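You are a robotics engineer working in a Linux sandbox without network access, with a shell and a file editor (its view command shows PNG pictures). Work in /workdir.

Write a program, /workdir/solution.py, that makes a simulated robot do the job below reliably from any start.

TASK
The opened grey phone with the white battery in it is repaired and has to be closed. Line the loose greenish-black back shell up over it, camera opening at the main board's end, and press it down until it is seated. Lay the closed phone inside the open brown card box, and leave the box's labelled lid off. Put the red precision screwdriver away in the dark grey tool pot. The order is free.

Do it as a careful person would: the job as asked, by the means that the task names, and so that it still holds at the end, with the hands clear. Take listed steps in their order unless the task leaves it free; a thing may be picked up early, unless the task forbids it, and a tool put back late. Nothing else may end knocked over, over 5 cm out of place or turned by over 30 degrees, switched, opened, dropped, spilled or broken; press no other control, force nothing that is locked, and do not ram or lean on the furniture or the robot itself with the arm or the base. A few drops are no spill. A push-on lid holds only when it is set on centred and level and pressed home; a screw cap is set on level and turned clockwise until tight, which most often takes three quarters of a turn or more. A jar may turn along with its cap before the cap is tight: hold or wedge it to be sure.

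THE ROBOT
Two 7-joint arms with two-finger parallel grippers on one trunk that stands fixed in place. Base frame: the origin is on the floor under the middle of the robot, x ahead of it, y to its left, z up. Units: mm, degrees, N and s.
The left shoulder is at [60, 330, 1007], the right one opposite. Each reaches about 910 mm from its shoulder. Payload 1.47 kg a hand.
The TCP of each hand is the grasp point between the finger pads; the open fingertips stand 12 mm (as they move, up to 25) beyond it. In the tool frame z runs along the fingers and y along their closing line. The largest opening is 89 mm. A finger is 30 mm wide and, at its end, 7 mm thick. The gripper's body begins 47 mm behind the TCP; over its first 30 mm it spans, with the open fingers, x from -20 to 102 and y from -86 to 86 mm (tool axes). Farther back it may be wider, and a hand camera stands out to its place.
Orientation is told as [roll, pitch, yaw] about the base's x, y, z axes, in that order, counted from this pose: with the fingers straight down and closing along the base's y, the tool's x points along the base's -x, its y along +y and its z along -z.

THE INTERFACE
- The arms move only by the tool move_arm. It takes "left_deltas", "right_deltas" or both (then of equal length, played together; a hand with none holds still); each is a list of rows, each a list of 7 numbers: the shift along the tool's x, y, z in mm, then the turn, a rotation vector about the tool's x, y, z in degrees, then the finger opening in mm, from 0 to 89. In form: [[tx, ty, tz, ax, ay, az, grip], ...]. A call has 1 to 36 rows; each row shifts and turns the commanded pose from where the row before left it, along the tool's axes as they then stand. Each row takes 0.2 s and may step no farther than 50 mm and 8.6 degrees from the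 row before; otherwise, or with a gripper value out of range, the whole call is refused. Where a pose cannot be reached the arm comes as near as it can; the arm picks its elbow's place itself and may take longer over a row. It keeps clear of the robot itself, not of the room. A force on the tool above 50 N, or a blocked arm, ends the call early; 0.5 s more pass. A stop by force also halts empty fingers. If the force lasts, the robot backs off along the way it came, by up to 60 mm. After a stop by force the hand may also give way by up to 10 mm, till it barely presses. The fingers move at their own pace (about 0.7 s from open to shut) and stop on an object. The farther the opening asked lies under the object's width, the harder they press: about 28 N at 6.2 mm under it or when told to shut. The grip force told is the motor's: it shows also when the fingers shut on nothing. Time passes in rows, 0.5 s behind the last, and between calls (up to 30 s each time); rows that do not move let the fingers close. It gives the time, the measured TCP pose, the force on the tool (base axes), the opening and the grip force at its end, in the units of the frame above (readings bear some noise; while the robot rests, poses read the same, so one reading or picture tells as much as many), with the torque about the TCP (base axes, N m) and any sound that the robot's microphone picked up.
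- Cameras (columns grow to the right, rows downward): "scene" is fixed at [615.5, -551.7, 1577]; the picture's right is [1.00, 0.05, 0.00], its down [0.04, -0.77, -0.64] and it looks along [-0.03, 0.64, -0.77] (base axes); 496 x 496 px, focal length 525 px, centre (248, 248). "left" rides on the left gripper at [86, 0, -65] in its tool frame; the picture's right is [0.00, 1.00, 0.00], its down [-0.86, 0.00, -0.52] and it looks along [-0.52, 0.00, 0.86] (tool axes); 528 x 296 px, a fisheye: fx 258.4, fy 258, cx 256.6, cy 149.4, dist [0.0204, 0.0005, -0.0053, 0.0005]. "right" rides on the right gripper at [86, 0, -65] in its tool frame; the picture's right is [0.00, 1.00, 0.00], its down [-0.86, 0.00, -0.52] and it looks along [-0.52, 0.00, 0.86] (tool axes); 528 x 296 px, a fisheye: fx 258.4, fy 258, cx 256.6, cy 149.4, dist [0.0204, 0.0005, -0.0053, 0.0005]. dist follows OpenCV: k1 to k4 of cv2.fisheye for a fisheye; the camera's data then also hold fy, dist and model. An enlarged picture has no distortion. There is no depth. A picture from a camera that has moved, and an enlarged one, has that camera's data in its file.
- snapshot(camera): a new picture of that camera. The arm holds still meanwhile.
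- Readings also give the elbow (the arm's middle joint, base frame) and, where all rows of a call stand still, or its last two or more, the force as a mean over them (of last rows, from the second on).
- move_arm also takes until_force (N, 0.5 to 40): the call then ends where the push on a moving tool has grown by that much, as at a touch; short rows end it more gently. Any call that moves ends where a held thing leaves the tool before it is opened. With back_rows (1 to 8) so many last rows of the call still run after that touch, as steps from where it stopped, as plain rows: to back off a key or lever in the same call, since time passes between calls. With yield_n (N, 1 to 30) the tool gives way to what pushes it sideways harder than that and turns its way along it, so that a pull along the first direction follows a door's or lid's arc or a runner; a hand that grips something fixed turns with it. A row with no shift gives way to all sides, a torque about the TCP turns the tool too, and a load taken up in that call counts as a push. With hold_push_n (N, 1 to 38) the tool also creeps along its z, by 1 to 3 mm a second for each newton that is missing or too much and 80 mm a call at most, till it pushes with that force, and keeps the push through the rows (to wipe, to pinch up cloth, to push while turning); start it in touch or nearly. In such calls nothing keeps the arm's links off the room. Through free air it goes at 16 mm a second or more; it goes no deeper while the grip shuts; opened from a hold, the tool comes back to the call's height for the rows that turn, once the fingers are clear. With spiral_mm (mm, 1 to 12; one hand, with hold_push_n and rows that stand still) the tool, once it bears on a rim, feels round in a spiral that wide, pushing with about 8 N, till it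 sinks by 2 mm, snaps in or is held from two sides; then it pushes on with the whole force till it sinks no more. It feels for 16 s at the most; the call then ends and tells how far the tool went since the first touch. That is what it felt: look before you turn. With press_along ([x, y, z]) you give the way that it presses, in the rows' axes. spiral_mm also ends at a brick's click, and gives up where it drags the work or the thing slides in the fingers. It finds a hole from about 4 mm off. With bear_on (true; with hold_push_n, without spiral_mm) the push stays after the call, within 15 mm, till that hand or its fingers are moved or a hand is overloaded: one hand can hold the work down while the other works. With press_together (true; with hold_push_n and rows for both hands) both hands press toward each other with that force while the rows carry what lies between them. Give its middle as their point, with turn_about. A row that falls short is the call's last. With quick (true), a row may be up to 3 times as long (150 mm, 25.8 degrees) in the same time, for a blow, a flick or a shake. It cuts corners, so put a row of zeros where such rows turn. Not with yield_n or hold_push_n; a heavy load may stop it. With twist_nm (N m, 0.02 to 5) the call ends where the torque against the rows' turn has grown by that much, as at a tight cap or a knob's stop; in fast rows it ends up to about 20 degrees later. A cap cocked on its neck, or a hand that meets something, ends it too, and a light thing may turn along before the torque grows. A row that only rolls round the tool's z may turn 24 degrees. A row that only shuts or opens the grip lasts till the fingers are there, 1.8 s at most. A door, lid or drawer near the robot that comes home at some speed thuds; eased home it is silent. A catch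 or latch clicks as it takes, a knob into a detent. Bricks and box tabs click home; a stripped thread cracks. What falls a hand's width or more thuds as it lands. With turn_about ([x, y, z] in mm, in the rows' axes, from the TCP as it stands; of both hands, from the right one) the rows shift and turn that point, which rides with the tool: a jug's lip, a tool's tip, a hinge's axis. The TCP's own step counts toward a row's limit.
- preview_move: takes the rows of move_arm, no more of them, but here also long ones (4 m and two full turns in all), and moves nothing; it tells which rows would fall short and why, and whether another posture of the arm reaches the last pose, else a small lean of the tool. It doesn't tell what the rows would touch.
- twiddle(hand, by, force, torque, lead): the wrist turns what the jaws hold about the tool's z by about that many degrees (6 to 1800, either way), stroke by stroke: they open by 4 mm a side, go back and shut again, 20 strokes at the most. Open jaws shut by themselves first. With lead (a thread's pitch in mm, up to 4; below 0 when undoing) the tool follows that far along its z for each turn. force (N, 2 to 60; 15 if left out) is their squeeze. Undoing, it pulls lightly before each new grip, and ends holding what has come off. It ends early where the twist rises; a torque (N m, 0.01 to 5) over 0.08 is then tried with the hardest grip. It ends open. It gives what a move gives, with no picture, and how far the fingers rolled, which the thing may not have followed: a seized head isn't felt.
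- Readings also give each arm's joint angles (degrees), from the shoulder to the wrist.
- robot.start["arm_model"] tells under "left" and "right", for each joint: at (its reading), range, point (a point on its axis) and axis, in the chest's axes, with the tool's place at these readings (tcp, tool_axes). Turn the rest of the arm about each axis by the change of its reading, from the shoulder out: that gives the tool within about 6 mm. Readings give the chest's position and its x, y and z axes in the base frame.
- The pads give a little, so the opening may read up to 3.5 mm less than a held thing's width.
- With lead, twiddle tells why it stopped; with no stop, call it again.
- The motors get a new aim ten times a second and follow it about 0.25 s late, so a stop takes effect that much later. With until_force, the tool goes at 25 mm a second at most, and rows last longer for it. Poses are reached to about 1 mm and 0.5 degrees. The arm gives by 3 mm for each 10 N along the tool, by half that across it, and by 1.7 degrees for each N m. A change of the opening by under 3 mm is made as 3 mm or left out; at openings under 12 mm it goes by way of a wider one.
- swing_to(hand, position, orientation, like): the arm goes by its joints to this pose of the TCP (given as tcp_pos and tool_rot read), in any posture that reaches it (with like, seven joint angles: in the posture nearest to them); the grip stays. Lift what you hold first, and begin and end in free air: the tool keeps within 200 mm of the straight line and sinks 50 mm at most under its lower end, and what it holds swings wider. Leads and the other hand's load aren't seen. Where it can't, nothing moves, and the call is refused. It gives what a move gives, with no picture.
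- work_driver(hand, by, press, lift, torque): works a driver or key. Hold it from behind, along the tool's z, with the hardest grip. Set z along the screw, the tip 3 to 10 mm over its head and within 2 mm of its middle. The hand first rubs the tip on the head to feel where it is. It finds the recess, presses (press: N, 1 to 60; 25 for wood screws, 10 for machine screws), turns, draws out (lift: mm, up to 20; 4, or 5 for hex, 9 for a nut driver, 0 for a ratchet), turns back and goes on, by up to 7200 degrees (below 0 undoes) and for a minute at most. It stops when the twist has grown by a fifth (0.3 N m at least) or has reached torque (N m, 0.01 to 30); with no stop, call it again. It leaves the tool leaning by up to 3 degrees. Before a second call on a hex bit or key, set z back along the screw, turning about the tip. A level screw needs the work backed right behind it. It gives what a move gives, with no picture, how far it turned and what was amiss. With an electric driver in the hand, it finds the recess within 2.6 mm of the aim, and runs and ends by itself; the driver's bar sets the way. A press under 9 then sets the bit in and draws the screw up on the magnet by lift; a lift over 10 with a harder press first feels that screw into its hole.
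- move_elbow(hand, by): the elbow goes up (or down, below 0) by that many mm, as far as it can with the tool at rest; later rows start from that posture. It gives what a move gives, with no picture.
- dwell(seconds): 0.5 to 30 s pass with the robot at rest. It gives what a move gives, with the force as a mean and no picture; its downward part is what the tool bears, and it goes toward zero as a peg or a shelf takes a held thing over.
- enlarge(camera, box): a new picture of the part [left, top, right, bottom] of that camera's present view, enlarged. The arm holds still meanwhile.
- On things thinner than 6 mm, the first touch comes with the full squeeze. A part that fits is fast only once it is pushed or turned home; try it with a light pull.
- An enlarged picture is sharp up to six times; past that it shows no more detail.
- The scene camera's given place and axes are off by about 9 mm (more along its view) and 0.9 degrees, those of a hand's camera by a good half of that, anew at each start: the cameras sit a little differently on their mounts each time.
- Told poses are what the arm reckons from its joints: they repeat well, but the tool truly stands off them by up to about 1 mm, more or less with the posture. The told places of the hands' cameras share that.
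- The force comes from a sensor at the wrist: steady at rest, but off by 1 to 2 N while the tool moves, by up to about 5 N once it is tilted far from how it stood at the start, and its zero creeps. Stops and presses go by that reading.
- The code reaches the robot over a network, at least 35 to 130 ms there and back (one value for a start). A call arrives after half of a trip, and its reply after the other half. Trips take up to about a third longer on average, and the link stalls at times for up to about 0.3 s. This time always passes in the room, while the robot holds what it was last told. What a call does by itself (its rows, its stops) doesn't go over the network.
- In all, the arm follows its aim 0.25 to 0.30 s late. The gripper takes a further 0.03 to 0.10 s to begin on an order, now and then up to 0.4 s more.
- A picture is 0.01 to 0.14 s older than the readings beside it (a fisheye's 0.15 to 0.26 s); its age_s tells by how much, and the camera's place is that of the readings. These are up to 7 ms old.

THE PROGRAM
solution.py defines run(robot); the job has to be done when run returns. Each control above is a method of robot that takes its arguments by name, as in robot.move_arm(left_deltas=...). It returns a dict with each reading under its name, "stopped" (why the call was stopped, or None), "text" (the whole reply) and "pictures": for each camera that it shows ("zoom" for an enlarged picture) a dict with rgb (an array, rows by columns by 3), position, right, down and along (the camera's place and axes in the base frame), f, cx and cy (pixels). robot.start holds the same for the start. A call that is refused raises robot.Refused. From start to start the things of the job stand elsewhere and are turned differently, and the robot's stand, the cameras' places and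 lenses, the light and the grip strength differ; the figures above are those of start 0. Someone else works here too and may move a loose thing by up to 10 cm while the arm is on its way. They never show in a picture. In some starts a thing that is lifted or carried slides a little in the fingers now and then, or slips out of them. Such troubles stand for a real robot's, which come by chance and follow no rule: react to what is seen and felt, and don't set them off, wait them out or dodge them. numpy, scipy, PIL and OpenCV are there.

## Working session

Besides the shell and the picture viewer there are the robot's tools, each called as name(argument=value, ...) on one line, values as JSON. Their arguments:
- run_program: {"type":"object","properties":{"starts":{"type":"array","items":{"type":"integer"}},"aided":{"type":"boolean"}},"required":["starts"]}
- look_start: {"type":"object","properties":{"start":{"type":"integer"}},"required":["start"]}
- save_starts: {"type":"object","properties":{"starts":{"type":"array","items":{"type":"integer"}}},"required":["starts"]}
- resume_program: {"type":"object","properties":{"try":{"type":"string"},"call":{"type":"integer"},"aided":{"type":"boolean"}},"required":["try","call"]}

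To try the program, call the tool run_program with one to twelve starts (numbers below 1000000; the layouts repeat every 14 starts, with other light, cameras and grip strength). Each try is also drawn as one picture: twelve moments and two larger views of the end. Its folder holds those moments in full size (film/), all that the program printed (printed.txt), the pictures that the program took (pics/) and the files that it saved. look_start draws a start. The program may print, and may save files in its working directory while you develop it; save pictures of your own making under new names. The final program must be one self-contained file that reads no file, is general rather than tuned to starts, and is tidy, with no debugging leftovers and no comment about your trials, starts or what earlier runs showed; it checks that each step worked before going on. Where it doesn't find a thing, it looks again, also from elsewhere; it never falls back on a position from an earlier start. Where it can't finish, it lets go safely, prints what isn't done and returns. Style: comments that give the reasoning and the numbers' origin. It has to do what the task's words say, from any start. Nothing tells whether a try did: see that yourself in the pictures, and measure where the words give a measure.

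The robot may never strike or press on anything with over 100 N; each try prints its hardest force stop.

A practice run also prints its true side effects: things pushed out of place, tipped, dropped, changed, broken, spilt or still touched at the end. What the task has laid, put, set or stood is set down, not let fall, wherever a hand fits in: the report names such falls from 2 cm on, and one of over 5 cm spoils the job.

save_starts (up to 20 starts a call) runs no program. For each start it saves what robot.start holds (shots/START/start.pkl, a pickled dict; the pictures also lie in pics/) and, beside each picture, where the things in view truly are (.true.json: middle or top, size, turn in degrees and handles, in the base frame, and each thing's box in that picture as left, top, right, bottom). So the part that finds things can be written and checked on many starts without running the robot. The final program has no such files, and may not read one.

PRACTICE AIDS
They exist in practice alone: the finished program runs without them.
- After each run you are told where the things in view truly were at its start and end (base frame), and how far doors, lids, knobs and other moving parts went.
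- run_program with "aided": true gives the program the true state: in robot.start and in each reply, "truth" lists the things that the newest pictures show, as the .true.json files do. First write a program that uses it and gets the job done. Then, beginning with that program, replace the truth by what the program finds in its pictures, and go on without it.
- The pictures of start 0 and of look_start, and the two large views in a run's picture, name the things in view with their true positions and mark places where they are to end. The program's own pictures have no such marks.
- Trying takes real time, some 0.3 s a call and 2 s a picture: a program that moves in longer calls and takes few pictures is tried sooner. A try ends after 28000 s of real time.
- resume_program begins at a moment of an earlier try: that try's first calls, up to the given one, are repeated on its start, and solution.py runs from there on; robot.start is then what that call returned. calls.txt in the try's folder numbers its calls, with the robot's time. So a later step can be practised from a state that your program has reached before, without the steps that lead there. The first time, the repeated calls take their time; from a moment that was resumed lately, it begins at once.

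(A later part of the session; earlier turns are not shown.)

```bash
cd /workdir && cat parts/2_vision.py
```

```text
# ---------------------------------------------------------------- what things look like

def soft(value, limit, width):
    """A step from 0 to 1 round the limit (downward if the width is below 0)."""
    return 0.5 + 0.5 * np.tanh((value - limit) / width)


def colour_match(name, log_rgb):
    """How well pixels suit a colour, from 0 to 1. Differences of logarithms don't change
    with shade or exposure; the limits leave about 0.2 for a camera's colour cast."""
    red, green, blue = np.moveaxis(log_rgb, -1, 0)
    light = (red + green + blue) / 3
    tint = np.maximum(abs(red - blue), abs(red - green))
    if name == "black":
        return soft(light, 4.4, -0.3) * soft(tint, 0.45, -0.1)
    if name == "grey":
        return soft(light, 4.7, -0.3) * soft(tint, 0.4, -0.1)
    if name == "white":
        return soft(light, 4.5, 0.3) * soft(tint, 0.35, -0.1)
    if name == "card":
        return soft(green - blue, 0.22, 0.1) * soft(red - green, 0.12, 0.1) * soft(red - blue, 1.3, -0.2)
    if name == "red":
        return soft(red - green, 0.65, 0.2) * soft(green - blue, 0.35, -0.15)
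    if name == "purple":
        return soft((red + blue) / 2 - green, 0.13, 0.08) * soft(blue - green, 0.1, 0.1)
    if name == "blue":
        return soft(blue - red, 0.7, 0.2) * soft(blue - green, 0.1, 0.1)
    return soft(green - red, 0.35, 0.15) * soft(green - blue, 0.1, 0.1)     # green


def edge(start, end, outward, lighter=0, spacing=4.0):
    """Points on a straight edge, as rows of place, direction, outward side and which side
    is lighter (1 the outer, -1 the inner, 0 either)."""
    start, end = np.array(start, float), np.array(end, float)
    count = max(2, round(np.linalg.norm(end - start) / spacing))
    rest = [*unit(end - start), *outward, lighter]
    return np.array([[*point, *rest] for point in np.linspace(start, end, count)])


def outline(length, width, radius, z, lighter=0, middle=(0, 0), spacing=4.0):
    """The same for a level rectangle with round corners."""
    half_x, half_y = length / 2 - radius, width / 2 - radius
    rim = [(np.array([sx * half_x, sy * half_y]), np.array([sx * np.cos(a), sy * np.sin(a)]))
           for sx, sy in itertools.product((-1, 1), repeat=2)
           for a in np.linspace(0, np.pi / 2, 2 + round(radius * 1.6 / spacing))[1:-1]]
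    for side in (-1, 1):
        rim += [(np.array([x, side * half_y]), np.array([0, side]))
                for x in np.linspace(-half_x, half_x, 1 + round(2 * half_x / spacing))]
        rim += [(np.array([side * half_x, y]), np.array([side, 0]))
                for y in np.linspace(-half_y, half_y, 1 + round(2 * half_y / spacing))]
    return np.array([[*(middle + hub + radius * out), z, -out[1], out[0], 0, *out, 0, lighter]
                     for hub, out in rim])


class Kind:
    """A kind of thing: its size, its edges, and patches (colour, x range, y range) on the
    level at which it shows from above. It looks the same again after so many turns (degrees)."""

    def __init__(self, name, size, level, edges, patches, turns=360):
        self.name, self.size, self.level, self.turns = name, np.array(size, float), level, turns
        self.edges = np.vstack(edges)
        self.patches = [(colour, corners(np.linspace(*xs, 9), np.linspace(*ys, 5), [level]))
                        for colour, xs, ys in patches]
        self.hull = corners([-size[0] / 2, size[0] / 2], [-size[1] / 2, size[1] / 2], [0, size[2]])


# The figures are the things' own, measured in rectified close-ups.
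PHONE = Kind("opened phone", (151, 72, 6), 6, [
    outline(149, 71.8, 9.5, 5),
    edge((-51.5, -28, 6), (-51.5, 16, 6), (-1, 0, 0), -1),      # the battery's label
    edge((21.2, -16, 6), (21.2, 16, 6), (1, 0, 0), -1),
    edge((-49, -31.1, 6), (18, -31.1, 6), (0, -1, 0), -1),
    edge((-49, 18.8, 6), (18, 18.8, 6), (0, 1, 0), -1)],        # its purple stripe
    [("purple", (-48, 18), (22, 28)), ("white", (-46, 6), (-28, 14))])
SHELL = Kind("back shell", (156, 77, 7), 5.5, [outline(152, 73.8, 10.5, 5.5, 1)],
             [("black", (-68, 68), (-30, 30))], turns=180)
CLOSED = Kind("closed phone", (156, 77, 9), 7.5, [outline(152, 73.8, 10.5, 7.5, 1)],
              [("black", (-68, 68), (-30, 30))], turns=180)
# The bright ring round the shell's camera opening (1 mm wide) tells its two ends apart.
RING = outline(12, 23, 6, 1.3, middle=(63.2, 16.9), spacing=2)
BOX = Kind("box", (185, 100, 34), 34, [outline(185, 100, 1, 34, spacing=5)],
           # Card in the middle too: the lid is of the same size but has a white label there.
           [("card", (-85, 85), (-43, 43)), ("card", (-40, 40), (-18, 18))], turns=180)
DRIVER = Kind("screwdriver", (102, 10, 10), 4.5, [
    *[edge((-42, side * 3.3, 5), (10, side * 3.5, 4), (0, side, 0), spacing=3) for side in (-1, 1)],
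    *[edge((20, side, 3), (46, side, 2), (0, side, 0), spacing=4) for side in (-1, 1)],
    *[edge((-49, side * 4.9, 5.3), (-45, side * 4.9, 5.3), (0, side, 0), 1, 1) for side in (-1, 1)],
    edge((-51, -3, 5.3), (-51, 3, 5.3), (-1, 0, 0), 1, 1),
    edge((-43, -2, 6.5), (-43, 2, 6.5), (-1, 0, 0), spacing=1)],
    [("red", (-38, -14), (-1.5, 1.5)), ("red", (-14, 10), (-1.5, 1.5))])
HANDLE_MIDDLE = -13.5       # the red handle runs from -43 to 16, behind it is a black cap
POT = Kind("pot", (70, 70, 80), 80,
           [outline(69, 69, 34.5, 80, spacing=3), outline(63, 63, 31.5, 80, 1, spacing=3)],
           [("grey", (-20, 20), (-20, 20))], turns=0)
BOTTLE_RADIUS, BOTTLE_HEIGHT = 43.0, 318.0


def finger_edges(opening):
    """The fingers' outline as their own camera sees it, in the tool frame."""
    tip, half, parts = fingertip(opening), opening / 2, []
    for side in (-1, 1):
        inner, outer = side * half, side * (half + 7.1)
        parts += [edge((-10, inner, tip), (10, inner, tip), (0, 0, 1), 1, 1.7),
                  edge((-15, inner, tip - 30), (-15, inner, tip - 5), (-1, 0, 0), 1, 2),
                  edge((15, outer, tip - 12), (15, outer, tip - 4), (0, side, 0), 1, 1.3),
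                  edge((14.6, side * (half + 3), tip - 0.4), (14.6, side * (half + 6), tip - 0.4),
                       (0.7, 0, 0.7), 1, 0.8)]
    return np.vstack(parts)


def finger_blocks(opening):
    """Blocks that enclose each finger's plate and the bar behind it (tool frame)."""
    tip, half = fingertip(opening), opening / 2
    return [corners([-wide, wide], [side * half, side * (half + thick)], [tip - 44, tip - short])
            for side in (-1, 1) for wide, thick, short in ((15, 7.5, 0), (8, 14, 8))]


def body_blocks(opening):
    """The same for the gripper's body, whose corners are cut off, and for its links, which
    span 58 mm a side when shut and 86 mm when open."""
    links = [corners([-16, 16], [side * max(opening / 2 - 22, 4), side * (58 + 0.32 * opening)],
                     [-68, fingertip(opening) - 42]) for side in (-1, 1)]
    return [corners([-38, 38], [-32, 32], [-140, -47]), corners([-23, 23], [-53, 53], [-140, -47]), *links]


CAMERA_BLOCK = corners([60, 102], [-20, 20], [-100, -55])


# ---------------------------------------------------------------- finding them in pictures

class View:
    """An enlarged picture (it has no distortion) and the pose of its camera."""

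    def __init__(self, picture, camera):
        self.camera, self.focal = camera, picture["f"]
        self.centre = np.array([picture["cx"], picture["cy"]]) - 0.5
        # The 12 grey levels added keep the grain of dark parts from passing for edges.
        self.log = cv2.GaussianBlur(np.log(picture["rgb"].astype(np.float32) + 12), (0, 0), 0.7)
        self.clear = np.zeros(self.log.shape[:2], np.float32)
        self.clear[3:-3, 3:-3] = 1

    def project(self, points):
        local = (points - self.camera[:3, 3]) @ self.camera[:3, :3]
        return self.centre + self.focal * local[..., :2] / np.maximum(local[..., 2:], 3)

    def grain(self, point):
        """The size of a pixel at this point."""
        return max((point - self.camera[:3, 3]) @ self.camera[:3, 2], 3) / self.focal

    def hide(self, points):
        """Leave out what lies behind a convex body."""
        hull = cv2.convexHull(np.clip(self.project(points), -2e4, 2e4).round().astype(np.int32))
        cv2.fillConvexPoly(self.clear, hull, 0)
        cv2.polylines(self.clear, [hull], True, 0, 5)

    @staticmethod
    def read(image, pixels):
        grid = np.clip(pixels, -1e4, 1e4).astype(np.float32).reshape(len(pixels), -1, 2)
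        values = cv2.remap(image, grid, None, cv2.INTER_LINEAR, borderMode=cv2.BORDER_REPLICATE)
        return values.reshape(pixels.shape[:-1] + image.shape[2:])

    def shows(self, points):
        return self.read(self.clear, self.project(points)) > 0.99

    def colour_at(self, colour, points):
        """The match with a colour at each point; 0 where the point is hidden."""
        pixels = self.project(points)
        return colour_match(colour, self.read(self.log, pixels)) * self.read(self.clear, pixels)

    def nearby_edges(self, edges, pose, reach):
        """Search across each edge point for the picture's own edge, up to reach (pixels).
        Gives the pixels found, the search directions and their contrast, from 0 to 1."""
        points = place(pose, edges[:, :3])
        pixels = self.project(points)
        along = unit(self.project(points + edges[:, 3:6] @ pose[:3, :3].T) - pixels)
        across = along[:, ::-1] * [-1, 1]
        outward = self.project(points + edges[:, 6:9] @ pose[:3, :3].T) - pixels
        across *= np.where((across * outward).sum(1) < 0, -1, 1)[:, None]
        steps = np.arange(-reach - 1, reach + 1.1, 0.5)
        lines = pixels[:, None] + steps[:, None] * across[:, None]
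        profile = np.mean([self.read(self.log, lines + k * along[:, None]) for k in (-2, 0, 2)], axis=0)
        slope = np.gradient(profile, 0.5, axis=1)
        lighter = edges[:, 9:10]
        rise = np.where(lighter == 0, np.sqrt((slope ** 2).mean(2)), lighter * slope.mean(2))
        rise = rise * (self.read(self.clear, lines) > 0.99)
        # Of two edges the nearer one wins, unless the other is clearly stronger.
        peak = (rise[:, 1:-1] >= rise[:, :-2]) & (rise[:, 1:-1] > rise[:, 2:])
        merit = np.sqrt(np.maximum(rise[:, 1:-1], 0)) * peak * np.exp(-0.5 * (steps[1:-1] / reach) ** 2)
        rows, best = np.arange(len(edges)), merit.argmax(1) + 1
        before, top, after = rise[rows, best - 1], rise[rows, best], rise[rows, best + 1]
        offset = steps[best] + 0.25 * np.clip((before - after) / np.minimum(before - 2 * top + after, -1e-6), -1, 1)
        contrast = soft(top, 0.035, 0.02) * (merit.max(1) > 0) * self.shows(points)
        return pixels + offset[:, None] * across, across, contrast

    def fit(self, edges, start, freedom, reach, least=0.3):
        """Move a pose till its edges lie on the picture's. freedom tells how far it may well
        be off (x, y, z, roll, pitch, yaw in its own frame; 0 is fixed), reach how far to
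        search (mm). Gives the share of its visible edge points that agree, and the pose."""
        freedom = np.array(freedom, float)
        free = np.flatnonzero(freedom)

        def posed(values):
            change = np.zeros(6)
            change[free] = values * freedom[free]
            return start @ shift(*change[:3]) @ turn(*change[3:])

        def misses(values):
            return ((self.project(place(posed(values), edges[:, :3])) - found) * across).sum(1)

        values = np.zeros(len(free))
        widest = np.clip(reach / self.grain(start[:3, 3]), 2, 40)
        for pixels in np.geomspace(widest, 2, 5):
            found, across, contrast = self.nearby_edges(edges, posed(values), pixels)
            miss = misses(values)
            slopes = np.array([misses(values + 0.01 * axis) - miss for axis in np.eye(len(free))]).T / 0.01
            step = np.zeros(len(free))
            for _ in range(4):
                # Least squares that give stray points little say. Neighbouring points share
                # their errors, so each counts as good to 2 pixels only.
                weight = contrast / (1 + ((miss + slopes @ step) / (pixels / 3)) ** 2) / 2 ** 2
                step = -np.linalg.solve(slopes.T * weight @ slopes + np.eye(len(free)),
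                                        slopes.T @ (weight * miss) + values)
            values = values + step
        visible = self.shows(place(posed(values), edges[:, :3])).sum()
        tolerance = np.hypot(1, 0.35 / self.grain(start[:3, 3]))    # a pixel, and the figures' own error
        agreeing = (contrast * np.exp(-0.5 * (misses(values) / tolerance) ** 2)).sum()
        # A thing of which less than the least share shows can't score well on the points left.
        return agreeing / max(visible, least * len(edges)), posed(values)

    def colours_suit(self, kind, pose):
        """The poorest match among the kind's visible patches; 1 if all are hidden."""
        matches = [1.0]
        for colour, points in kind.patches:
            points = place(pose, points)
            points = points[self.shows(points)]
            if len(points) >= 8:
                matches.append(self.colour_at(colour, points).mean())
        return min(matches)

    def candidates(self, kind, middle, radius, count=8):
        """The likeliest poses of a kind within radius of middle: its edges and patches are
        correlated, at every turn, with the picture as rectified to their level."""
        cell = 1.5 if kind in (DRIVER, POT) else 2.2
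        rim = int(np.hypot(*kind.size[:2]) / 2 / cell) + 2
        span = np.arange(-int(radius / cell) - rim, int(radius / cell) + rim + 1) * cell
        xs, ys = np.meshgrid(middle[0] + span, middle[1] + span, indexing="ij")
        pixels = self.project(np.dstack([xs, ys, np.full_like(xs, BENCH + kind.level)]))
        blur = 0.4 * cell / self.grain(np.array([*middle, BENCH]))
        flat, clear = self.read(cv2.GaussianBlur(self.log, (0, 0), min(blur, 4)), pixels), self.read(self.clear, pixels)
        # Edge directions as doubled angles, so that light-to-dark and dark-to-light agree.
        dx, dy = np.gradient(flat, axis=(0, 1))
        xx, yy, xy = (cv2.GaussianBlur(m.mean(2), (0, 0), 1.0) for m in (dx * dx, dy * dy, dx * dy))
        layers = [(xx - yy) / (xx + yy + 0.03 ** 2), 2 * xy / (xx + yy + 0.03 ** 2)]
        layers += [colour_match(colour, flat) for colour, _ in kind.patches]
        layers = (np.dstack(layers) * clear[..., None]).astype(np.float32)
        best = np.full((len(span) - 2 * rim,) * 2, -np.inf)
        best_yaw = np.zeros_like(best)
        for yaw in np.arange(0, max(kind.turns, 1), 4):
            pose, stamp = turn(yaw=yaw), np.zeros((2 * rim + 1, 2 * rim + 1, layers.shape[2]), np.float32)
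            nx, ny, _ = place(pose, kind.edges[:, 6:9]).T
            marks = [(kind.edges[:, :3], nx * nx - ny * ny), (kind.edges[:, :3], 2 * nx * ny)]
            marks += [(points, 0.5 / len(kind.patches)) for _, points in kind.patches]
            for layer, (points, value) in enumerate(marks):
                cells = (place(pose, points)[:, :2] / cell).round().astype(int) + rim
                np.add.at(stamp[..., layer], tuple(cells.T), value / len(points))
            score = cv2.matchTemplate(layers, stamp, cv2.TM_CCORR)
            best_yaw[score > best] = yaw
            best = np.maximum(best, score)
        poses = []
        for _ in range(count):
            i, j = np.unravel_index(best.argmax(), best.shape)
            poses.append(standing(xs[i + rim, 0], ys[0, j + rim], best_yaw[i, j]))
            gap = int(12 / cell)
            best[max(i - gap, 0):i + gap + 1, max(j - gap, 0):j + gap + 1] = -np.inf
        return poses

    def ring_contrast(self, kind, pose):
        """How much lighter the ring's line is than the shell to both sides of it."""
        best = 0.0
        for dx, dy in itertools.product((-1.4, -0.7, 0, 0.7, 1.4), repeat=2):
            rings = [place(pose, RING[:, :3] + [dx, dy, kind.level] + k * RING[:, 6:9]) for k in (-2, 0, 2)]
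            shown = self.shows(rings[1])
            if shown.mean() > 0.5:
                inner, line, outer = (self.read(self.log, self.project(ring[shown])).mean(1) for ring in rings)
                best = max(best, np.median(line - np.maximum(inner, outer)))
        return best

    def judge(self, kind, guess):
        """Fit a kind from a guess at its pose. Gives a score, from 0 to 1, and the pose."""
        # Height is free too: it takes up the camera's error, and a thing may lie on another.
        freedom = (5, 5, 2, 0, 0, 4 if kind.turns else 0)
        fits = [self.fit(kind.edges, guess, freedom, 4)]
        if kind is DRIVER:      # its red handle fits either way round; the cap and blade don't
            back = fits[0][1] @ shift(HANDLE_MIDDLE) @ turn(yaw=180) @ shift(-HANDLE_MIDDLE)
            fits.append(self.fit(kind.edges, back, freedom, 3))
        score, pose = max(((support * soft(self.colours_suit(kind, pose), 0.25, 0.12), pose)
                           for support, pose in fits), key=first)
        if kind in (SHELL, CLOSED):
            if self.ring_contrast(kind, pose @ turn(yaw=180)) > self.ring_contrast(kind, pose) + 0.03:
                pose = pose @ turn(yaw=180)
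        return score, pose

    def find(self, kind, middle, radius):
        """The best score and pose of a kind within radius of middle."""
        return max((self.judge(kind, guess) for guess in self.candidates(kind, middle, radius)), key=first)

    def bottle(self):
        """Where the water bottle stands, by its label: a green band 164 to 176 mm up and a
        blue one above it. None if it doesn't show."""
        def match(middles):
            facing = np.arctan2(*(self.camera[:2, 3] - middles).T[::-1])
            angles = facing[:, None] + np.radians(np.linspace(-75, 75, 15))
            rings = middles[:, None] + BOTTLE_RADIUS * np.dstack([np.cos(angles), np.sin(angles)])
            green, blue = (self.colour_at(colour, np.hstack([np.insert(rings, 2, BENCH + z, axis=2) for z in heights]))
                           for colour, heights in (("green", (166, 170, 174)), ("blue", (179, 191, 204))))
            return np.sqrt(green.mean(1) * blue.mean(1))

        middle = self.camera[:2, 3]
        for radius, step in ((450, 6), (12, 1)):
            span = np.arange(-radius, radius + 1, step)
            middles = middle + corners(span, span, [0])[:, :2]
            scores = match(middles)
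            middle = middles[scores >= 0.95 * scores.max()].mean(0)
        return middle if scores.max() > 0.4 else None
```

```bash
cd /workdir && cat parts/3_arm.py
```

```text
# ---------------------------------------------------------------- the room and the arms

OPEN = 89.0
DOWN = turn(roll=180)       # fingers straight down, the camera on the +x side
NADIR = 31.0                # at this tilt of the tool its camera looks straight down
HOVER = 45.0                # this far over a grasp, the fingertips clear the box's rim
AMPLE = 15.0                # room to spare that covers the errors of sight and of the arm's path


def tool_pose(x, y, z, roll, tilt, heading):
    """The camera is on the heading's side; a tilt above 0 leans the fingers that way too."""
    return shift(x, y, z) @ turn(roll, -tilt, heading) @ DOWN


def corner_at(x, tilt, heading, opening):
    """The tool's pose that sets the lowest corner of the fingers (30 mm wide) at (x, 0, 0)."""
    return tool_pose(x, 0, 0, 0, tilt, heading) @ shift(15 * np.sign(tilt), 0, -fingertip(opening))


class Room:
    """Where things were last seen, and how far points are from them."""

    def __init__(self):
        self.seen, self.bottle = {}, None

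    def clearance(self, points, ignore=()):
        """The least gap of each set of points (sets, points, 3) to any thing."""
        gaps = [np.full(points.shape[:2], 1e3)]
        if self.bottle is not None:
            aside = np.linalg.norm(points[..., :2] - self.bottle, axis=-1) - BOTTLE_RADIUS
            gaps.append(np.maximum(aside, points[..., 2] - BENCH - BOTTLE_HEIGHT))
        if POT in self.seen:
            # A shelf stands behind the work, so the hand goes no more than 10 mm beyond the
            # pot, or beyond another thing and the 50 mm that the camera needs there.
            ends = [pose[0, 3] + (45 if kind is POT else 130) for kind, pose in self.seen.items()]
            gaps.append(max(ends) - points[..., 0])
        for kind, pose in self.seen.items():
            if kind in ignore:
                continue
            x, y, z = np.moveaxis(place(inverse(pose), points), -1, 0)
            if kind is POT:     # a tube, with a wall 3.5 mm thick
                aside = abs(np.hypot(x, y) - 33.25) - 1.75
            else:
                aside = np.maximum(abs(x) - kind.size[0] / 2, abs(y) - kind.size[1] / 2)
            gap = np.maximum(aside, z - kind.size[2])
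            # Flat things are better avoided but bar no way: the hand comes down by touch.
            gaps.append(gap if kind in (BOX, POT) else np.maximum(gap, 3))
        return np.min(gaps, axis=(0, 2))


class Arm:
    """One arm: its readings, its moves and its camera."""

    def __init__(self, robot, name, room):
        self.robot, self.name, self.room = robot, name, room
        self.side = 1 if name == "left" else -1
        self.shoulder = np.add(robot.start["chest position"], robot.start["arm_model"][name]["point"][0])
        self.grip = OPEN
        self.load, self.hold = None, None       # the kind that it holds, and its pose in the tool frame
        self.read(robot.start)
        self.lens = robot.start["pictures"][name]
        camera = np.eye(4)
        camera[:3] = np.transpose([self.lens[key] for key in ("right", "down", "along", "position")])
        self.mount, self.calibrated = inverse(self.pose) @ camera, False

    def read(self, reply):
        position, angles, force, self.opening = (
            reply[f"{self.name}_{key}"] for key in ("tcp_pos", "tool_rot", "force", "width"))
        self.pose = shift(*position) @ turn(*angles) @ turn(pitch=180)
        self.force = np.array(force, float)

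    # ------------------------------------------------ where it can go

    def margins(self, poses, opening, working_at=(), loaded=False):
        """The room (mm, AMPLE at most) that each tool pose leaves to the arm's limits and to
        things. The fingers and their load may come close to what they are working at."""
        poses = np.reshape(poses, (-1, 4, 4))
        # From the arm's model: the last joint lies 247 mm behind the TCP, the wrist 76 mm
        # beside it, and that 649 mm from the shoulder at most.
        along = poses[:, :3, 2]
        last_joint = poses[:, :3, 3] - 247 * along
        line = last_joint - self.shoulder
        outward = unit(line - (line * along).sum(1, keepdims=True) * along)
        wrist = last_joint - 76 * outward
        reach = 649 - 8 - np.linalg.norm(wrist - self.shoulder, axis=1)
        # The last joint ends at 175 degrees; the elbow's place may add 15 to this estimate.
        roll = 160 - np.degrees(np.arccos(np.clip((outward * poses[:, :3, 0]).sum(1), -1, 1)))
        links = np.stack([last_joint + 80 * along, last_joint + 40 * along, last_joint,
                          *(wrist + share * (self.shoulder - wrist) for share in (0, 0.08, 0.16, 0.24))], axis=1)
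        body = place(poses, np.vstack([wire_frame(block, 20) for block in [*body_blocks(opening), CAMERA_BLOCK]]))
        fingers = [wire_frame(block, 8) for block in finger_blocks(opening)]
        if loaded:
            fingers.append(place(self.hold, wire_frame(self.load.hull, 15)))
        return np.min([
            np.full(len(poses), AMPLE), reach / 2, roll,
            self.room.clearance(links) - 55,                    # the links' radius
            self.room.clearance(body),
            body[..., 2].min(1) - BENCH - 18,                   # odds and ends lie up to 18 mm high
            self.room.clearance(place(poses, np.vstack(fingers)), working_at)], axis=0)

    def figures(self, pose):
        """A pose as tool_pose takes it. The heading is counted on from the direction of the
        arm, so that going from one to another never turns the wrist past its end."""
        roll, pitch, yaw = Rotation.from_matrix((pose @ DOWN)[:3, :3]).as_euler("xyz", degrees=True)
        radial = self.radial(pose)
        return np.array([*pose[:3, 3], roll, -pitch, radial + wrapped(yaw - radial)])

    def radial(self, pose):
        x, y, _ = pose[:3, 3] - self.shoulder
        return np.degrees(np.arctan2(y, x))

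    def path(self, stations, stride=None):
        """Poses from the present one through the stations, a row's step apart."""
        stride = stride or (25 if self.load else 40)
        figures, poses = [self.figures(pose) for pose in [self.pose, *stations]], []
        for start, end in zip(figures, figures[1:]):
            count = int(np.ceil(max(np.linalg.norm((end - start)[:3]) / stride, abs(end - start)[3:].sum() / 8)))
            poses += [tool_pose(*between) for between in np.linspace(start, end, count + 1)[1:]]
        return poses

    def route(self, goal):
        """A clear way to a pose in free air: straight, else higher, else drawn back too."""
        def margins(poses):
            return self.margins(poses, self.grip, [self.load], loaded=bool(self.load))

        wanted, routes = min(10, *margins([self.pose, goal])) - 1, []
        for back, rise in itertools.product((0, 100, 200), (None, 0, 30, 70, 130, 220)):
            ends = [self.pose, goal]
            if rise is not None:
                ends = [shift(z=max(self.pose[2, 3], goal[2, 3]) + rise - pose[2, 3]) @ pose for pose in ends]
            drawn = [shift(*-back * unit(pose[:2, 2] + 0.2 * unit((pose[:3, 3] - self.shoulder)[:2]))) @ pose
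                     for pose in ends]
            poses = self.path([ends[0], *drawn, ends[1], goal]) or [goal]
            routes.append((margins(poses).min(), poses))
            if routes[-1][0] >= wanted:
                break
        margin, poses = max(routes, key=first)
        if margin < min(wanted, 0):
            raise Failed(f"the {self.name} hand has no clear way")
        return poses

    # ------------------------------------------------ moving

    def play(self, poses, rests=2, **options):
        """Run through poses. Rows count from the measured pose, so errors never add up."""
        rows = []
        for before, after in zip([self.pose, *poses], poses):
            step = inverse(before) @ after
            rows.append([*step[:3, 3], *Rotation.from_matrix(step[:3, :3]).as_rotvec(degrees=True), self.grip])
        rows += [[0, 0, 0, 0, 0, 0, self.grip]] * rests
        for start in range(0, len(rows), 36):
            deltas = {f"{self.name}_deltas": np.round(rows[start:start + 36], 3).tolist()}
            reply = self.robot.move_arm(**deltas, **options)
            self.read(reply)
            if self.load and self.opening < self.grip + 2:
                lost, self.load = self.load, None
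                raise Failed(f"the {lost.name} has left the fingers")
            if reply["stopped"]:
                if "as much as was asked" not in reply["stopped"]:
                    raise Failed(reply["stopped"])
                break
        return reply

    def follow(self, poses):
        self.play(poses)
        if poses and np.greater(apart(self.pose, poses[-1]), (12, 4)).any():
            raise Failed(f"the {self.name} arm fell short")

    def go(self, goal, stride=None):
        self.follow(self.path([goal], stride))

    def travel(self, goal):
        self.follow(self.route(goal))

    def rise(self, height):
        self.go(shift(z=height) @ self.pose, 15)

    def settle(self, goal):
        """Go to a nearby pose and correct by the readings, as the arm stops up to 1 mm off."""
        self.go(goal, 10)
        for _ in range(4):
            if np.less(apart(self.pose, goal), (0.45, 0.2)).all():
                break
            self.play([goal])

    def feel(self, goal):
        """Creep towards a pose till something is touched, and tell whether it was. 3 N lies
        above the 1 to 2 N by which the sensor is off in motion."""
        return bool(self.play(self.path([goal], 2), 0, until_force=3)["stopped"])

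        self.grip = opening
        self.play([], 5)

    def release(self, opening):
        self.load = None
        self.set_grip(opening)

    # ------------------------------------------------ looking

    def picture(self, box):
        zoom = self.robot.enlarge(camera=self.name, box=[int(side) for side in box])["pictures"]["zoom"]
        return View(zoom, self.pose @ self.mount)

    def look(self, points):
        """An enlarged picture round these points, with the hand's own parts left out."""
        local = place(inverse(self.pose @ self.mount), points)
        off_axis = np.arctan2(np.hypot(local[:, 0], local[:, 1]), local[:, 2])
        # A fisheye's radius grows with the angle; its distortion adds under 3 per cent.
        pixels = [self.lens["cx"], self.lens["cy"]] + self.lens["f"] * unit(local[:, :2]) * off_axis[:, None]
        size = np.array(self.lens["rgb"].shape[1::-1])
        middle = np.clip((pixels.min(0) + pixels.max(0)) / 2, 30, size - 30)
        half = max(abs(pixels - middle).max(), 30)
        view = self.picture([*np.maximum(middle - half, 0), *np.minimum(middle + half, size)])
        for block in finger_blocks(self.opening) + body_blocks(self.opening):
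            view.hide(place(self.pose, block))
        return view

    def calibrate(self):
        """The camera sits some mm off its told place; its own open fingers show by how much."""
        view, edges = self.picture([110, 250, 410, 290]), finger_edges(self.opening)
        freedom = (8, 8, 8, 0, 0, 0)
        _, pose = max((view.fit(edges, self.pose @ shift(*offset), freedom, 5)
                       for offset in corners(*[(-7, 0, 7)] * 3)), key=first)
        support, pose = view.fit(edges, pose, freedom, 1)
        if support > 0.6:
            self.mount, self.calibrated = inverse(pose) @ self.pose @ self.mount, True
```

```bash
cd /workdir && cat parts/4_job.py; cat dev/devlog.py
```

```text
# ---------------------------------------------------------------- the job

class Grip:
    """How a kind is taken: its width, the openings to come down with and to ask for, and
    grasps (tool poses in its frame) from places (x, tilt, heading), the best first."""

    def __init__(self, width, wide, tight, places):
        self.width, self.wide, self.tight = width, wide, tight
        self.grasps = [corner_at(x, tilt, heading, width) for x, tilt, heading in places]


def both_ways(places):
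    return [place for x, tilt in places for place in ((x, tilt, 0), (-x, tilt, 180))]


GRIPS = {
    # The thin shell gets 4 mm of squeeze (20 N), near its middle, so that it hangs level.
    SHELL: Grip(76.5, 86, 72.5, both_ways([(-8, NADIR), (-25, NADIR), (-8, 15), (-8, 45)])),
    # The phone is held near an end: that spares the power key, 24 to 37 mm from the middle,
    # and lets the other end dip to the floor of the box, which the fingers can't reach.
    CLOSED: Grip(77, 86, 66, both_ways([(-48, NADIR), (-48, 42)])),
    # The screwdriver, only to be moved on the bench, is held in the middle of its handle.
    DRIVER: Grip(7, 30, 0, both_ways([(0, 15), (0, NADIR)]))}
GRIPS[DRIVER].grasps = [shift(HANDLE_MIDDLE) @ grasp for grasp in GRIPS[DRIVER].grasps]
# For the pot it is held by its cap, the hand leaning towards the blade with the camera
# behind. Tip down, the hand then points 20 degrees or more below level, camera on top.
CAP_GRASP = corner_at(-50, -20, 180, 8)
SKIM = 1.2          # fingertips stay this far above the bench: the arm's 1 mm of error
LEAST = 2.0         # the least room with which a pose is still tried
# The phone in the box: far end on the floor (4 mm up), fingertips 11 mm below the rim.
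DIP = 10.0
IN_BOX = shift(78, 0, 4) @ turn(pitch=DIP) @ shift(-78)
LOOKOUTS = ((560, 160), (640, 40), (500, 300))      # x and outward y, 350 mm over the bench


def lifted(pose, *heights):
    return np.array([shift(z=height) @ pose for height in heights])


def differ(one, other, distance, angle, kind):
    """Whether two sightings of a kind lie farther apart than that."""
    turned = wrapped((yaw_of(one) - yaw_of(other)) * 360 / max(kind.turns, 1)) * kind.turns / 360
    return np.linalg.norm((one - other)[:2, 3]) > distance or abs(turned) > angle


class Job:
    def __init__(self, robot):
        self.room = Room()
        self.seen = self.room.seen
        self.arms = [Arm(robot, name, self.room) for name in ("right", "left")]
        self.working = list(self.arms)
        self.loose = {PHONE, SHELL, DRIVER, BOX, POT}       # what there is to be seen on the bench

    # ------------------------------------------------ finding things

    def use(self, arm):
        """Take the other arm out of the way: up, back and to its own side."""
        for other in self.working:
            if other is not arm:
                other.travel(tool_pose(420, 440 * other.side, BENCH + 360, 0, 15, 0))
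        self.working = [arm] if arm else []

    def survey(self, needed):
        """Look from above, from one place after another, till the needed things are known."""
        scores = {}
        for (x, y), arm in itertools.product(LOOKOUTS, self.arms):
            if all(kind in self.seen for kind in needed) and all(arm.calibrated for arm in self.arms):
                return
            self.use(arm)
            arm.grip = OPEN
            arm.travel(tool_pose(x, y * arm.side, BENCH + 350, 0, NADIR, 0))
            if not arm.calibrated:
                arm.calibrate()
            middle = arm.pose[:2, 3] + [120, 0]
            view = arm.look(place(standing(*middle), [(0, -380, 0), (0, 380, 0)]))
            bottle = view.bottle()
            if bottle is not None:
                self.room.bottle = bottle
            for kind in self.loose - set(self.seen):
                scores.setdefault(kind, []).append(view.find(kind, middle, 340))
                score, pose = max(scores[kind], key=first)
                # A fair match will do once another view has shown no better one.
                if score > (0.7 if len(scores[kind]) == 1 else 0.55):
                    self.seen[kind] = pose
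        missing = [kind.name for kind in needed if kind not in self.seen]
        if missing:
            raise Failed(f"can't find the {' or the '.join(missing)}")

    def look_at(self, arm, kind, border=25):
        """A picture of a thing's last place. What the hand holds is measured in it, then left out."""
        points = place(self.seen[kind], kind.hull * [1, 1, 0] + np.sign(kind.hull) * [border, border, 0] + [0, 0, kind.level])
        if arm.load in (SHELL, CLOSED):
            view = arm.look(np.vstack([points, place(arm.pose @ arm.hold, arm.load.hull)]))
            self.measure_hold(arm, view)
        else:
            view = arm.look(points)
        if arm.load:
            view.hide(place(arm.pose @ arm.hold, arm.load.hull))
        return view

    def measure_hold(self, arm, view):
        """A flat thing may slide along the fingers, and tips easily about their closing line."""
        fits = []
        for slide, tip in itertools.product((0, -12, 12), (0, -12, 12, -25, 25)):
            pinch = shift(-15, 0, fingertip(arm.opening))
            guess = arm.pose @ pinch @ turn(pitch=tip) @ inverse(pinch) @ arm.hold @ shift(slide)
            fits.append(view.fit(arm.load.edges, guess, (6, 2, 4, 2, 8, 2), 4))
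            if fits[-1][0] > 0.8:
                break
        support, pose = max(fits, key=first)
        if support < 0.45:
            raise Failed(f"can't make out the {arm.load.name} in the fingers")
        arm.hold = inverse(arm.pose) @ pose

    def relocate(self, arm, kind):
        """See a thing again where it was, else within the 10 cm that someone may have moved
        it. Tells whether it is still about where it was."""
        before = self.seen[kind]
        score, pose = self.look_at(arm, kind).judge(kind, before)
        if score < 0.75:
            wider = self.look_at(arm, kind, 110).find(kind, before[:2, 3], 130)
            score, pose = max((score + 0.03, pose), wider, key=first)
        if score < 0.5:
            del self.seen[kind]
            raise Failed(f"the {kind.name} is no longer where it was seen")
        self.seen[kind] = pose
        return not differ(pose, before, 12, 5, kind)

    # ------------------------------------------------ taking things up and setting them down

    def margin_at(self, arm, kind, poses, grasp):
        """The room for a grasp, and for hovering over it, at each of the thing's poses."""
        tools = np.reshape(poses, (-1, 4, 4)) @ grasp
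        return np.minimum(arm.margins(tools, GRIPS[kind].wide, [kind]),
                          arm.margins(shift(z=HOVER) @ tools, OPEN, [kind]))

    def take(self, kind, grasps, ease):
        """Pick a thing up with the arm and grasp that also suit its goal; ease(arm, grasp)
        tells the room there. If none suits both, it is first moved to where one does."""
        for _ in range(7):
            options = [(ease(arm, grasp), arm, grasp) for arm in self.arms for grasp in grasps]
            options = [option for option in options if option[0] > LEAST]
            if not options:
                raise Failed(f"no hand can bring the {kind.name} to its place")
            # Of grasps with 8 mm of room or more, the one listed first is taken.
            margin, arm, grasp = max(((min(room, 8, *self.margin_at(arm, kind, self.seen[kind], grasp)), arm, grasp)
                                      for room, arm, grasp in options), key=first)
            if margin < LEAST:
                self.relay(kind, options)
            elif self.pick(arm, kind, grasp):
                return arm
        raise Failed(f"the {kind.name} doesn't lie still within reach")

    def relay(self, kind, takers):
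        """Move a thing to the nearest free spot at which one of the takers can grasp it."""
        here = self.seen[kind]
        steps = np.arange(-150, 151, 30)
        spots = np.array([standing(*here[:2, 3] + (dx, dy), yaw)
                          for dx, dy, yaw in corners(steps, steps, np.arange(0, 360, 20))])
        # Only what lies behind the middle of some thing is known to be bench.
        front = min(pose[0, 3] for pose in self.seen.values())
        outlines = place(spots, wire_frame(kind.hull * [1, 1, 0], 15))
        spots = spots[(self.room.clearance(outlines, [kind]) > 20) & (outlines[..., 0].min(1) >= front)]
        taking = np.max([self.margin_at(arm, kind, spots, grasp) for _, arm, grasp in takers], axis=0)
        spots, taking = spots[taking > LEAST], taking[taking > LEAST]
        # 1 mm of room is worth as much as a way that is 50 mm shorter.
        cost = abs(place(spots, kind.hull) - place(here, kind.hull)).sum(2).mean(1) / 50
        plans = []
        for arm, grasp in itertools.product(self.arms, GRIPS[kind].grasps):
            room = self.margin_at(arm, kind, here, grasp)[0]
            if room > LEAST and len(spots):
                rooms = np.minimum(np.minimum(taking, room + 5), self.margin_at(arm, kind, spots, grasp))
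                best = np.argmax(np.where(rooms > LEAST, rooms - cost, -np.inf))
                if rooms[best] > LEAST:
                    plans.append((rooms[best] - cost[best], arm, grasp, spots[best]))
        if not plans:
            raise Failed(f"no hand can move the {kind.name} to where it can be taken")
        _, arm, grasp, spot = max(plans, key=first)
        if self.pick(arm, kind, grasp):
            self.set_down(arm, spot)

    def pick(self, arm, kind, grasp):
        """Grasp and lift a thing. False if it has been moved, so that the plan is stale."""
        grip = GRIPS[kind]
        self.use(arm)
        arm.grip = OPEN
        arm.travel(shift(z=HOVER) @ self.seen[kind] @ grasp)
        if not self.relocate(arm, kind):
            return False
        pose, empty = self.seen[kind], arm.force
        arm.set_grip(grip.wide)
        arm.settle(shift(z=12) @ pose @ grasp)
        arm.feel(shift(z=BENCH - pose[2, 3] - 8) @ pose @ grasp)
        level = place(arm.pose, np.vstack(finger_blocks(arm.opening)))[:, 2].min()
        if level > max(BENCH, pose[2, 3]) + 4:
            arm.rise(HOVER)
            return False
        # A thing that lies on another is gripped at its own height.
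        arm.settle(shift(z=max(level + SKIM - pose[2, 3], -1.5)) @ pose @ grasp)
        score, now = self.look_at(arm, kind).fit(kind.edges, pose, (3, 3, 2, 0, 0, 2), 3)
        if score < 0.45 or differ(now, pose, 5, 3, kind):
            arm.rise(HOVER)
            return False
        arm.set_grip(grip.tight)
        if abs(arm.opening - grip.width) > 4 or arm.opening < grip.tight + 2:
            arm.set_grip(grip.wide)
            raise Failed(f"the fingers shut to {arm.opening} mm, not on the {kind.name}")
        # The fingers have centred and squared it; along them it lies as seen.
        arm.load, arm.hold = kind, inverse(grasp) @ shift((inverse(arm.pose @ inverse(grasp)) @ now)[0, 3], 0, -SKIM)
        arm.rise(25)
        arm.weight = empty[2] - arm.force[2]
        return True

    def carry(self, arm, pose):
        arm.travel(pose @ inverse(arm.hold))

    def set_down(self, arm, pose):
        kind = arm.load
        self.carry(arm, shift(z=25) @ pose)
        arm.go(shift(z=10) @ pose @ inverse(arm.hold), 10)
        arm.feel(shift(z=-20) @ arm.pose)
        self.seen[kind] = pose
        arm.release(GRIPS[kind].wide)
        arm.rise(HOVER)

    def recover(self):
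        """After a failure: up, and whatever is held goes back to where it was taken."""
        for arm in self.working:
            if arm.pose[2, 3] < BENCH + 200:
                arm.rise(100 if arm.pose[2, 3] > BENCH + 70 else 30)
            if arm.load:
                self.set_down(arm, self.seen[arm.load])

    def line_up(self, arm, kind, goal, far, near):
        """Bring the held thing over another and measure both in the same pictures, so that
        the camera's errors cancel: from far back, where much of the other shows, and then
        from near. far and near are (mm back, mm up); goal() gives the thing's aim."""
        def station(back, up):
            self.carry(arm, shift(*-back * unit((goal() @ inverse(arm.hold))[:2, 0]), up) @ goal())

        for _ in range(6):
            station(*far)
            if self.relocate(arm, kind):
                station(*near)
                before = self.seen[kind]
                support, pose = self.look_at(arm, kind, 8).fit(kind.edges, before, (3, 2, 2, 0, 0, 0.4), 3, 0.15)
                if support > 0.55 and not differ(pose, before, 6, 2, kind):
                    self.seen[kind] = pose
                    return
        raise Failed(f"can't line the {arm.load.name} up with the {kind.name}")

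    # ------------------------------------------------ the shell

    def close_phone(self):
        self.survey([PHONE, SHELL])
        arm = self.take(SHELL, GRIPS[SHELL].grasps,
                        lambda arm, grasp: arm.margins(lifted(self.seen[PHONE] @ grasp, 4, HOVER), OPEN, [PHONE]).min())
        self.line_up(arm, PHONE, lambda: self.seen[PHONE], (100, 26), (35, 16))
        # The shell's rim guides it home from 1.5 mm off; it then lies 3.5 mm up.
        arm.settle(shift(z=9) @ self.seen[PHONE] @ inverse(arm.hold))
        arm.feel(shift(z=-12) @ arm.pose)
        self.seen[SHELL] = shift(z=3.5) @ self.seen[PHONE]
        arm.release(GRIPS[SHELL].wide)
        arm.rise(HOVER)
        if not self.relocate(arm, SHELL):
            raise Failed("the shell didn't stay on the phone")
        self.press()
        self.loose = self.loose - {PHONE, SHELL} | {CLOSED}
        self.seen[CLOSED] = standing(*self.seen[SHELL][:2, 3], yaw_of(self.seen.pop(SHELL)))
        del self.seen[PHONE]

    def press(self):
        """Press the middle of the shell with shut fingers till its clips snap."""
        top = shift(*self.seen[SHELL][:2, 3], BENCH + 10.5)
        # The more upright the hand, the less the wrist gives way.
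        options = [(arm, top @ corner_at(0, tilt, arm.radial(top), 0)) for tilt in range(8, 50, 4) for arm in self.arms]
        _, arm, goal = max(((min(8, *arm.margins(lifted(goal, 0, 25), 0, [SHELL, PHONE])), arm, goal)
                            for arm, goal in options), key=first)
        self.use(arm)
        arm.set_grip(0)
        arm.travel(shift(z=25) @ goal)
        arm.go(shift(z=8) @ goal, 10)
        empty, pushed, snapped = arm.force, np.zeros(3), False
        if not arm.feel(shift(z=-5) @ goal):
            raise Failed("the shell wasn't felt under the fingers")
        # A stretched arm also gives sideways, which would drag the phone; so the aim is moved
        # by the force that is amiss along all three axes, 0.5 mm for each N.
        for _ in range(30):
            force = arm.force - empty
            if force[2] > 44:
                break
            step = np.clip(0.5 * force * [1, 1, 0], -2, 2) - [0, 0, 2]
            reply = arm.play([shift(*step) @ arm.pose])
            pushed += step
            if snapped:
                break
            snapped = "snap" in str(reply.get("heard"))
        arm.play([shift(*-pushed * share) @ arm.pose for share in (0.25, 0.5, 0.75, 1)])
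        arm.rise(HOVER)
        if not snapped:
            raise Failed("the shell didn't snap")

    # ------------------------------------------------ the box

    def box_phone(self):
        def ways(arm, grasp):
            """The room at the box, and the phone's pose in it, for both ways round."""
            forward = turn(yaw=0 if grasp[0, 0] > 0 else 180)
            goals = [self.seen[BOX] @ turn(yaw=yaw) @ IN_BOX @ forward for yaw in (0, 180)]
            return [(arm.margins(lifted(goal @ grasp, 0, 30), 79, [BOX, CLOSED]).min(), goal) for goal in goals]

        def goal():
            return max(ways(arm, inverse(arm.hold)), key=first)[1]

        self.survey([CLOSED, BOX])
        arm = self.take(CLOSED, GRIPS[CLOSED].grasps, lambda arm, grasp: max(ways(arm, grasp), key=first)[0])
        self.line_up(arm, BOX, goal, (110, 42), (0, 16))
        aim = goal() @ inverse(arm.hold)
        arm.settle(shift(z=14) @ aim)
        arm.feel(shift(z=-6) @ aim)
        # The box is 95 mm wide inside and each finger 7 mm thick: they may open to 79 mm.
        arm.release(78.5)
        arm.rise(60)
        self.seen[CLOSED] = shift(z=4) @ self.seen[BOX]
        view = self.look_at(arm, BOX)
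        view.judge(BOX, self.seen[BOX])
        view.judge(CLOSED, self.seen[CLOSED])

    # ------------------------------------------------ the pot

    def insertion(self, arm, grasp):
        """The room and the screwdriver's pose for the best way to stand it in the pot, tip on
        the floor (3 mm up). Leaning it moves the hand off the bottle or brings it in reach."""
        pot = self.seen[POT]
        # Headings of the hand, leans, ways of leaning, and whether the shaft passes the rim
        # (34 mm above its middle) as far out as it may: 22 mm, 6 mm clear of the wall.
        ways = corners(np.arange(-64, 65, 4), (4, 11, 18, 26), np.arange(-120, 121, 20), (0, 1))
        poses = np.array([standing(*pot[:2, 3], heading + way)
                          @ shift(out * (22 - 34 * np.tan(np.radians(lean))), 0, 3 + 43 * np.cos(np.radians(lean)))
                          @ turn(pitch=lean) @ turn(0, 90, 180 - way) @ shift(-8, 0, -4) for heading, lean, way, out in ways])
        rooms = np.min([arm.margins(shift(z=height) @ poses @ grasp, 16, [DRIVER]) for height in (12, 95)], axis=0)
        # With room enough, the hand points along the arm and the cap leans away from it.
        best = np.argmax(rooms - abs(ways - [arm.radial(pot), 18, 0, 0]) @ [0.02, 0.05, 0.01, 2])
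        return rooms[best] + 4, poses[best]

    def stow_driver(self):
        self.survey([DRIVER, POT])
        arm = self.take(DRIVER, [CAP_GRASP], lambda arm, grasp: self.insertion(arm, grasp)[0])
        arm.look(place(arm.pose @ arm.hold, DRIVER.hull))
        for _ in range(5):
            _, pose = self.insertion(arm, inverse(arm.hold))
            above = shift(z=95) @ pose @ inverse(arm.hold)
            arm.travel(shift(*-90 * unit(above[:2, 2])) @ above)
            arm.look(place(arm.pose @ arm.hold, DRIVER.hull))
            if self.relocate(arm, POT):
                break
        _, pose = self.insertion(arm, inverse(arm.hold))
        above = shift(z=95) @ pose @ inverse(arm.hold)
        arm.travel(above)
        self.look_at(arm, POT).judge(POT, self.seen[POT])
        arm.feel(shift(z=-105) @ above)
        arm.release(16)
        arm.go(above, 15)
        arm.travel(shift(*-90 * unit(above[:2, 2])) @ above)
        self.look_at(arm, POT)


def run(robot):
    job = Job(robot)
    steps = [("close the phone", job.close_phone), ("lay the phone in the box", job.box_phone),
             ("put the screwdriver in the pot", job.stow_driver)]
    for name, step in steps:
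        for _ in range(2):
            try:
                step()
                print(f"Done: {name}.")
                break
            except (Failed, robot.Refused) as trouble:
                print(f"Trouble ({name}): {trouble}.")
                job.recover()
    job.use(None)


# ======================= development logging (not part of the final program)
import pickle as _pk, time as _tm, traceback as _tb
class _D: n=0; view=None; truth={}; t=0; fits=[]; robot=None
def _f(p): return '(%.1f %.1f %.1f y%.1f)'%(*p[:3,3],yaw_of(p))
_TN={PHONE:'opened grey phone',SHELL:'black back shell',CLOSED:'black back shell',BOX:'brown card job box',DRIVER:'red precision screwdriver',POT:'grey tool pot'}
def _tr(kind):
    t=_D.truth.get(_TN[kind])
    return '' if t is None else ' T%s y%s t%s z%s'%([round(v) for v in t['centre']],t['yaw'],t['tilt'],t['foot_top_z'])
def _log(*a): print('%.0f'%_D.t,*a)
def _flush():
    v=_D.view
    if v is None: return
    im=(255*(v.rgb[...,::-1]/255.)**.7).astype(np.uint8).copy(); im[v.clear<1]=im[v.clear<1]*.75
    for E,p in v.drawn:
        for u in v.project(place(p,E[:,:3])): cv2.circle(im,tuple(np.round(np.clip(u,-1e3,2e3)*8).astype(int)),6,(0,255,255),-1,cv2.LINE_AA,3)
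    cv2.putText(im,str(v.n),(5,22),0,.7,(0,0,255),2)
    cv2.imwrite('v%02d.jpg'%v.n,im); _D.view=None
def _wrap(cls,name):
    def deco(fn):
        orig=getattr(cls,name); setattr(cls,name,lambda self,*a,**k: fn(orig,self,*a,**k))
    return deco
@_wrap(Arm,'picture')
def _(orig,self,box):
    _flush(); v=orig(self,box); pic=_D.reply['pictures']['zoom']; v.rgb=pic['rgb']; _D.n+=1; v.n=_D.n; v.drawn=[]; _D.view=v
    _pk.dump(dict(pic=pic,camera=v.camera,tool=self.pose,opening=self.opening,hold=self.hold,load=self.load and self.load.name,truth=_D.truth,seen={k.name:p for k,p in self.room.seen.items()}),open('v%02d.pkl'%v.n,'wb'))
    return v
_depth=[0]
def _kind(edges): return next((k for k in _TN if k.edges is edges),None)
@_wrap(View,'fit')
def _(orig,self,edges,*a,**k):
    r=orig(self,edges,*a,**k); kind=_kind(edges)
    if not _depth[0] and kind: _log(' v%d fit'%self.n,kind.name,'%.2f'%r[0],_f(r[1]),_tr(kind)); self.drawn.append((edges,r[1]))
    return r
def _quiet(orig,*a,**k):
    _depth[0]+=1
    try: return orig(*a,**k)
    finally: _depth[0]-=1
for _n in ('judge','find'):
    def _mk(nm):
        @_wrap(View,nm)
        def _(orig,self,kind,*a,**k):
            r=_quiet(orig,self,kind,*a,**k)
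            if not _depth[0]:
                x=' ring %.2f/%.2f'%(self.ring_contrast(kind,r[1]),self.ring_contrast(kind,r[1]@turn(yaw=180))) if kind in (SHELL,CLOSED) else ''
                _log(' v%d'%self.n,nm,kind.name,'%.2f c%.2f'%(r[0],self.colours_suit(kind,r[1]))+x,_f(r[1]),_tr(kind)); self.drawn.append((kind.edges,r[1]))
            return r
    _mk(_n)
@_wrap(Job,'measure_hold')
def _(orig,self,arm,view):
    h=arm.hold; best=[0]; f=view.fit
    def fit(*a,**k):
        r=f(*a,**k); best[0]=max(best[0],r[0]); return r
    view.fit=fit
    try: _quiet(orig,self,arm,view)
    finally:
        del view.fit; d=inverse(h)@arm.hold
        _log(' v%d hold'%view.n,'%.2f'%best[0],'d',d[:3,3].round(1),Rotation.from_matrix(d[:3,:3]).as_euler('xyz',degrees=True).round(1),_f(arm.pose@arm.hold),_tr(arm.load)); view.drawn.append((arm.load.edges,arm.pose@arm.hold))
@_wrap(Arm,'calibrate')
def _(orig,self):
    m=self.mount; orig(self); _log('calib',self.name,self.calibrated,(self.mount-m)[:3,3].round(1))
@_wrap(Arm,'play')
def _(orig,self,poses,*a,**k):
    try: return orig(self,poses,*a,**k)
    finally:
        r=_D.reply
        if k or r['stopped'] or r.get('heard') or (not poses and self.grip<80 and self.grip!=30) or (abs(self.force).max()>5 and self.grip>0 or self.force[2]>24):
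            _log('  #%d'%_D.calls,self.name[0],'at',self.figures(self.pose).round(1),'F',self.force,'w',self.opening,('touch' if 'as much as was asked' in r['stopped'] else 'STOP '+r['stopped'][:130]) if r['stopped'] else '',r.get('heard') or '')
@_wrap(Arm,'route')
def _(orig,self,goal):
    poses=orig(self,goal); m=self.margins(poses,self.grip,[self.load],loaded=bool(self.load))
    _log(' #%d travel'%_D.calls,self.name[0],self.figures(goal).round(),'n',len(poses),'m %.0f'%m.min(),'top %.0f'%max(p[2,3] for p in poses))
    return poses
@_wrap(Job,'pick')
def _(orig,self,arm,kind,grasp):
    _log('PICK',kind.name,arm.name); r=orig(self,arm,kind,grasp); _log('picked',r,'weight %.1f'%getattr(arm,'weight',0)); return r
@_wrap(Arm,'settle')
def _(orig,self,goal):
    errs=[]; play=self.play
    def p(*a,**k):
        r=play(*a,**k); errs.append(' '.join('%.1f'%v for v in self.figures(self.pose)-self.figures(goal))); return r
    self.play=p
    try: orig(self,goal)
    finally: del self.play; _log('  settle',' | '.join(errs))
class _Robot:
    def __init__(s,r): s.r=r; s.start=r.start; s.Refused=r.Refused; _D.calls=0
    def __getattr__(s,n):
        def call(**k):
            r=getattr(s.r,n)(**k); _D.reply=r; _D.calls+=1; _D.t=r.get('time',_D.t)
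            if n=='enlarge' and 'truth' in r: _D.truth={t['name']:t for t in r['truth'] if 'centre' in t}
            return r
        return call
_run=run
def run(robot):
    import contextlib, io
    np.set_printoptions(suppress=True,linewidth=200); buf=io.StringIO(); t=_tm.time()
    try:
        with contextlib.redirect_stdout(buf): _run(_Robot(robot))
    except Exception: buf.write(_tb.format_exc()); print('CRASH',_tb.format_exc()[-400:])
    _flush(); open('log.txt','w').write(buf.getvalue())
    print(' '.join(l[:90] for l in buf.getvalue().split('\n') if l.startswith(('Trouble','Not','Done'))),'| %d pics %.0f s real'%(_D.n,_tm.time()-t))
```

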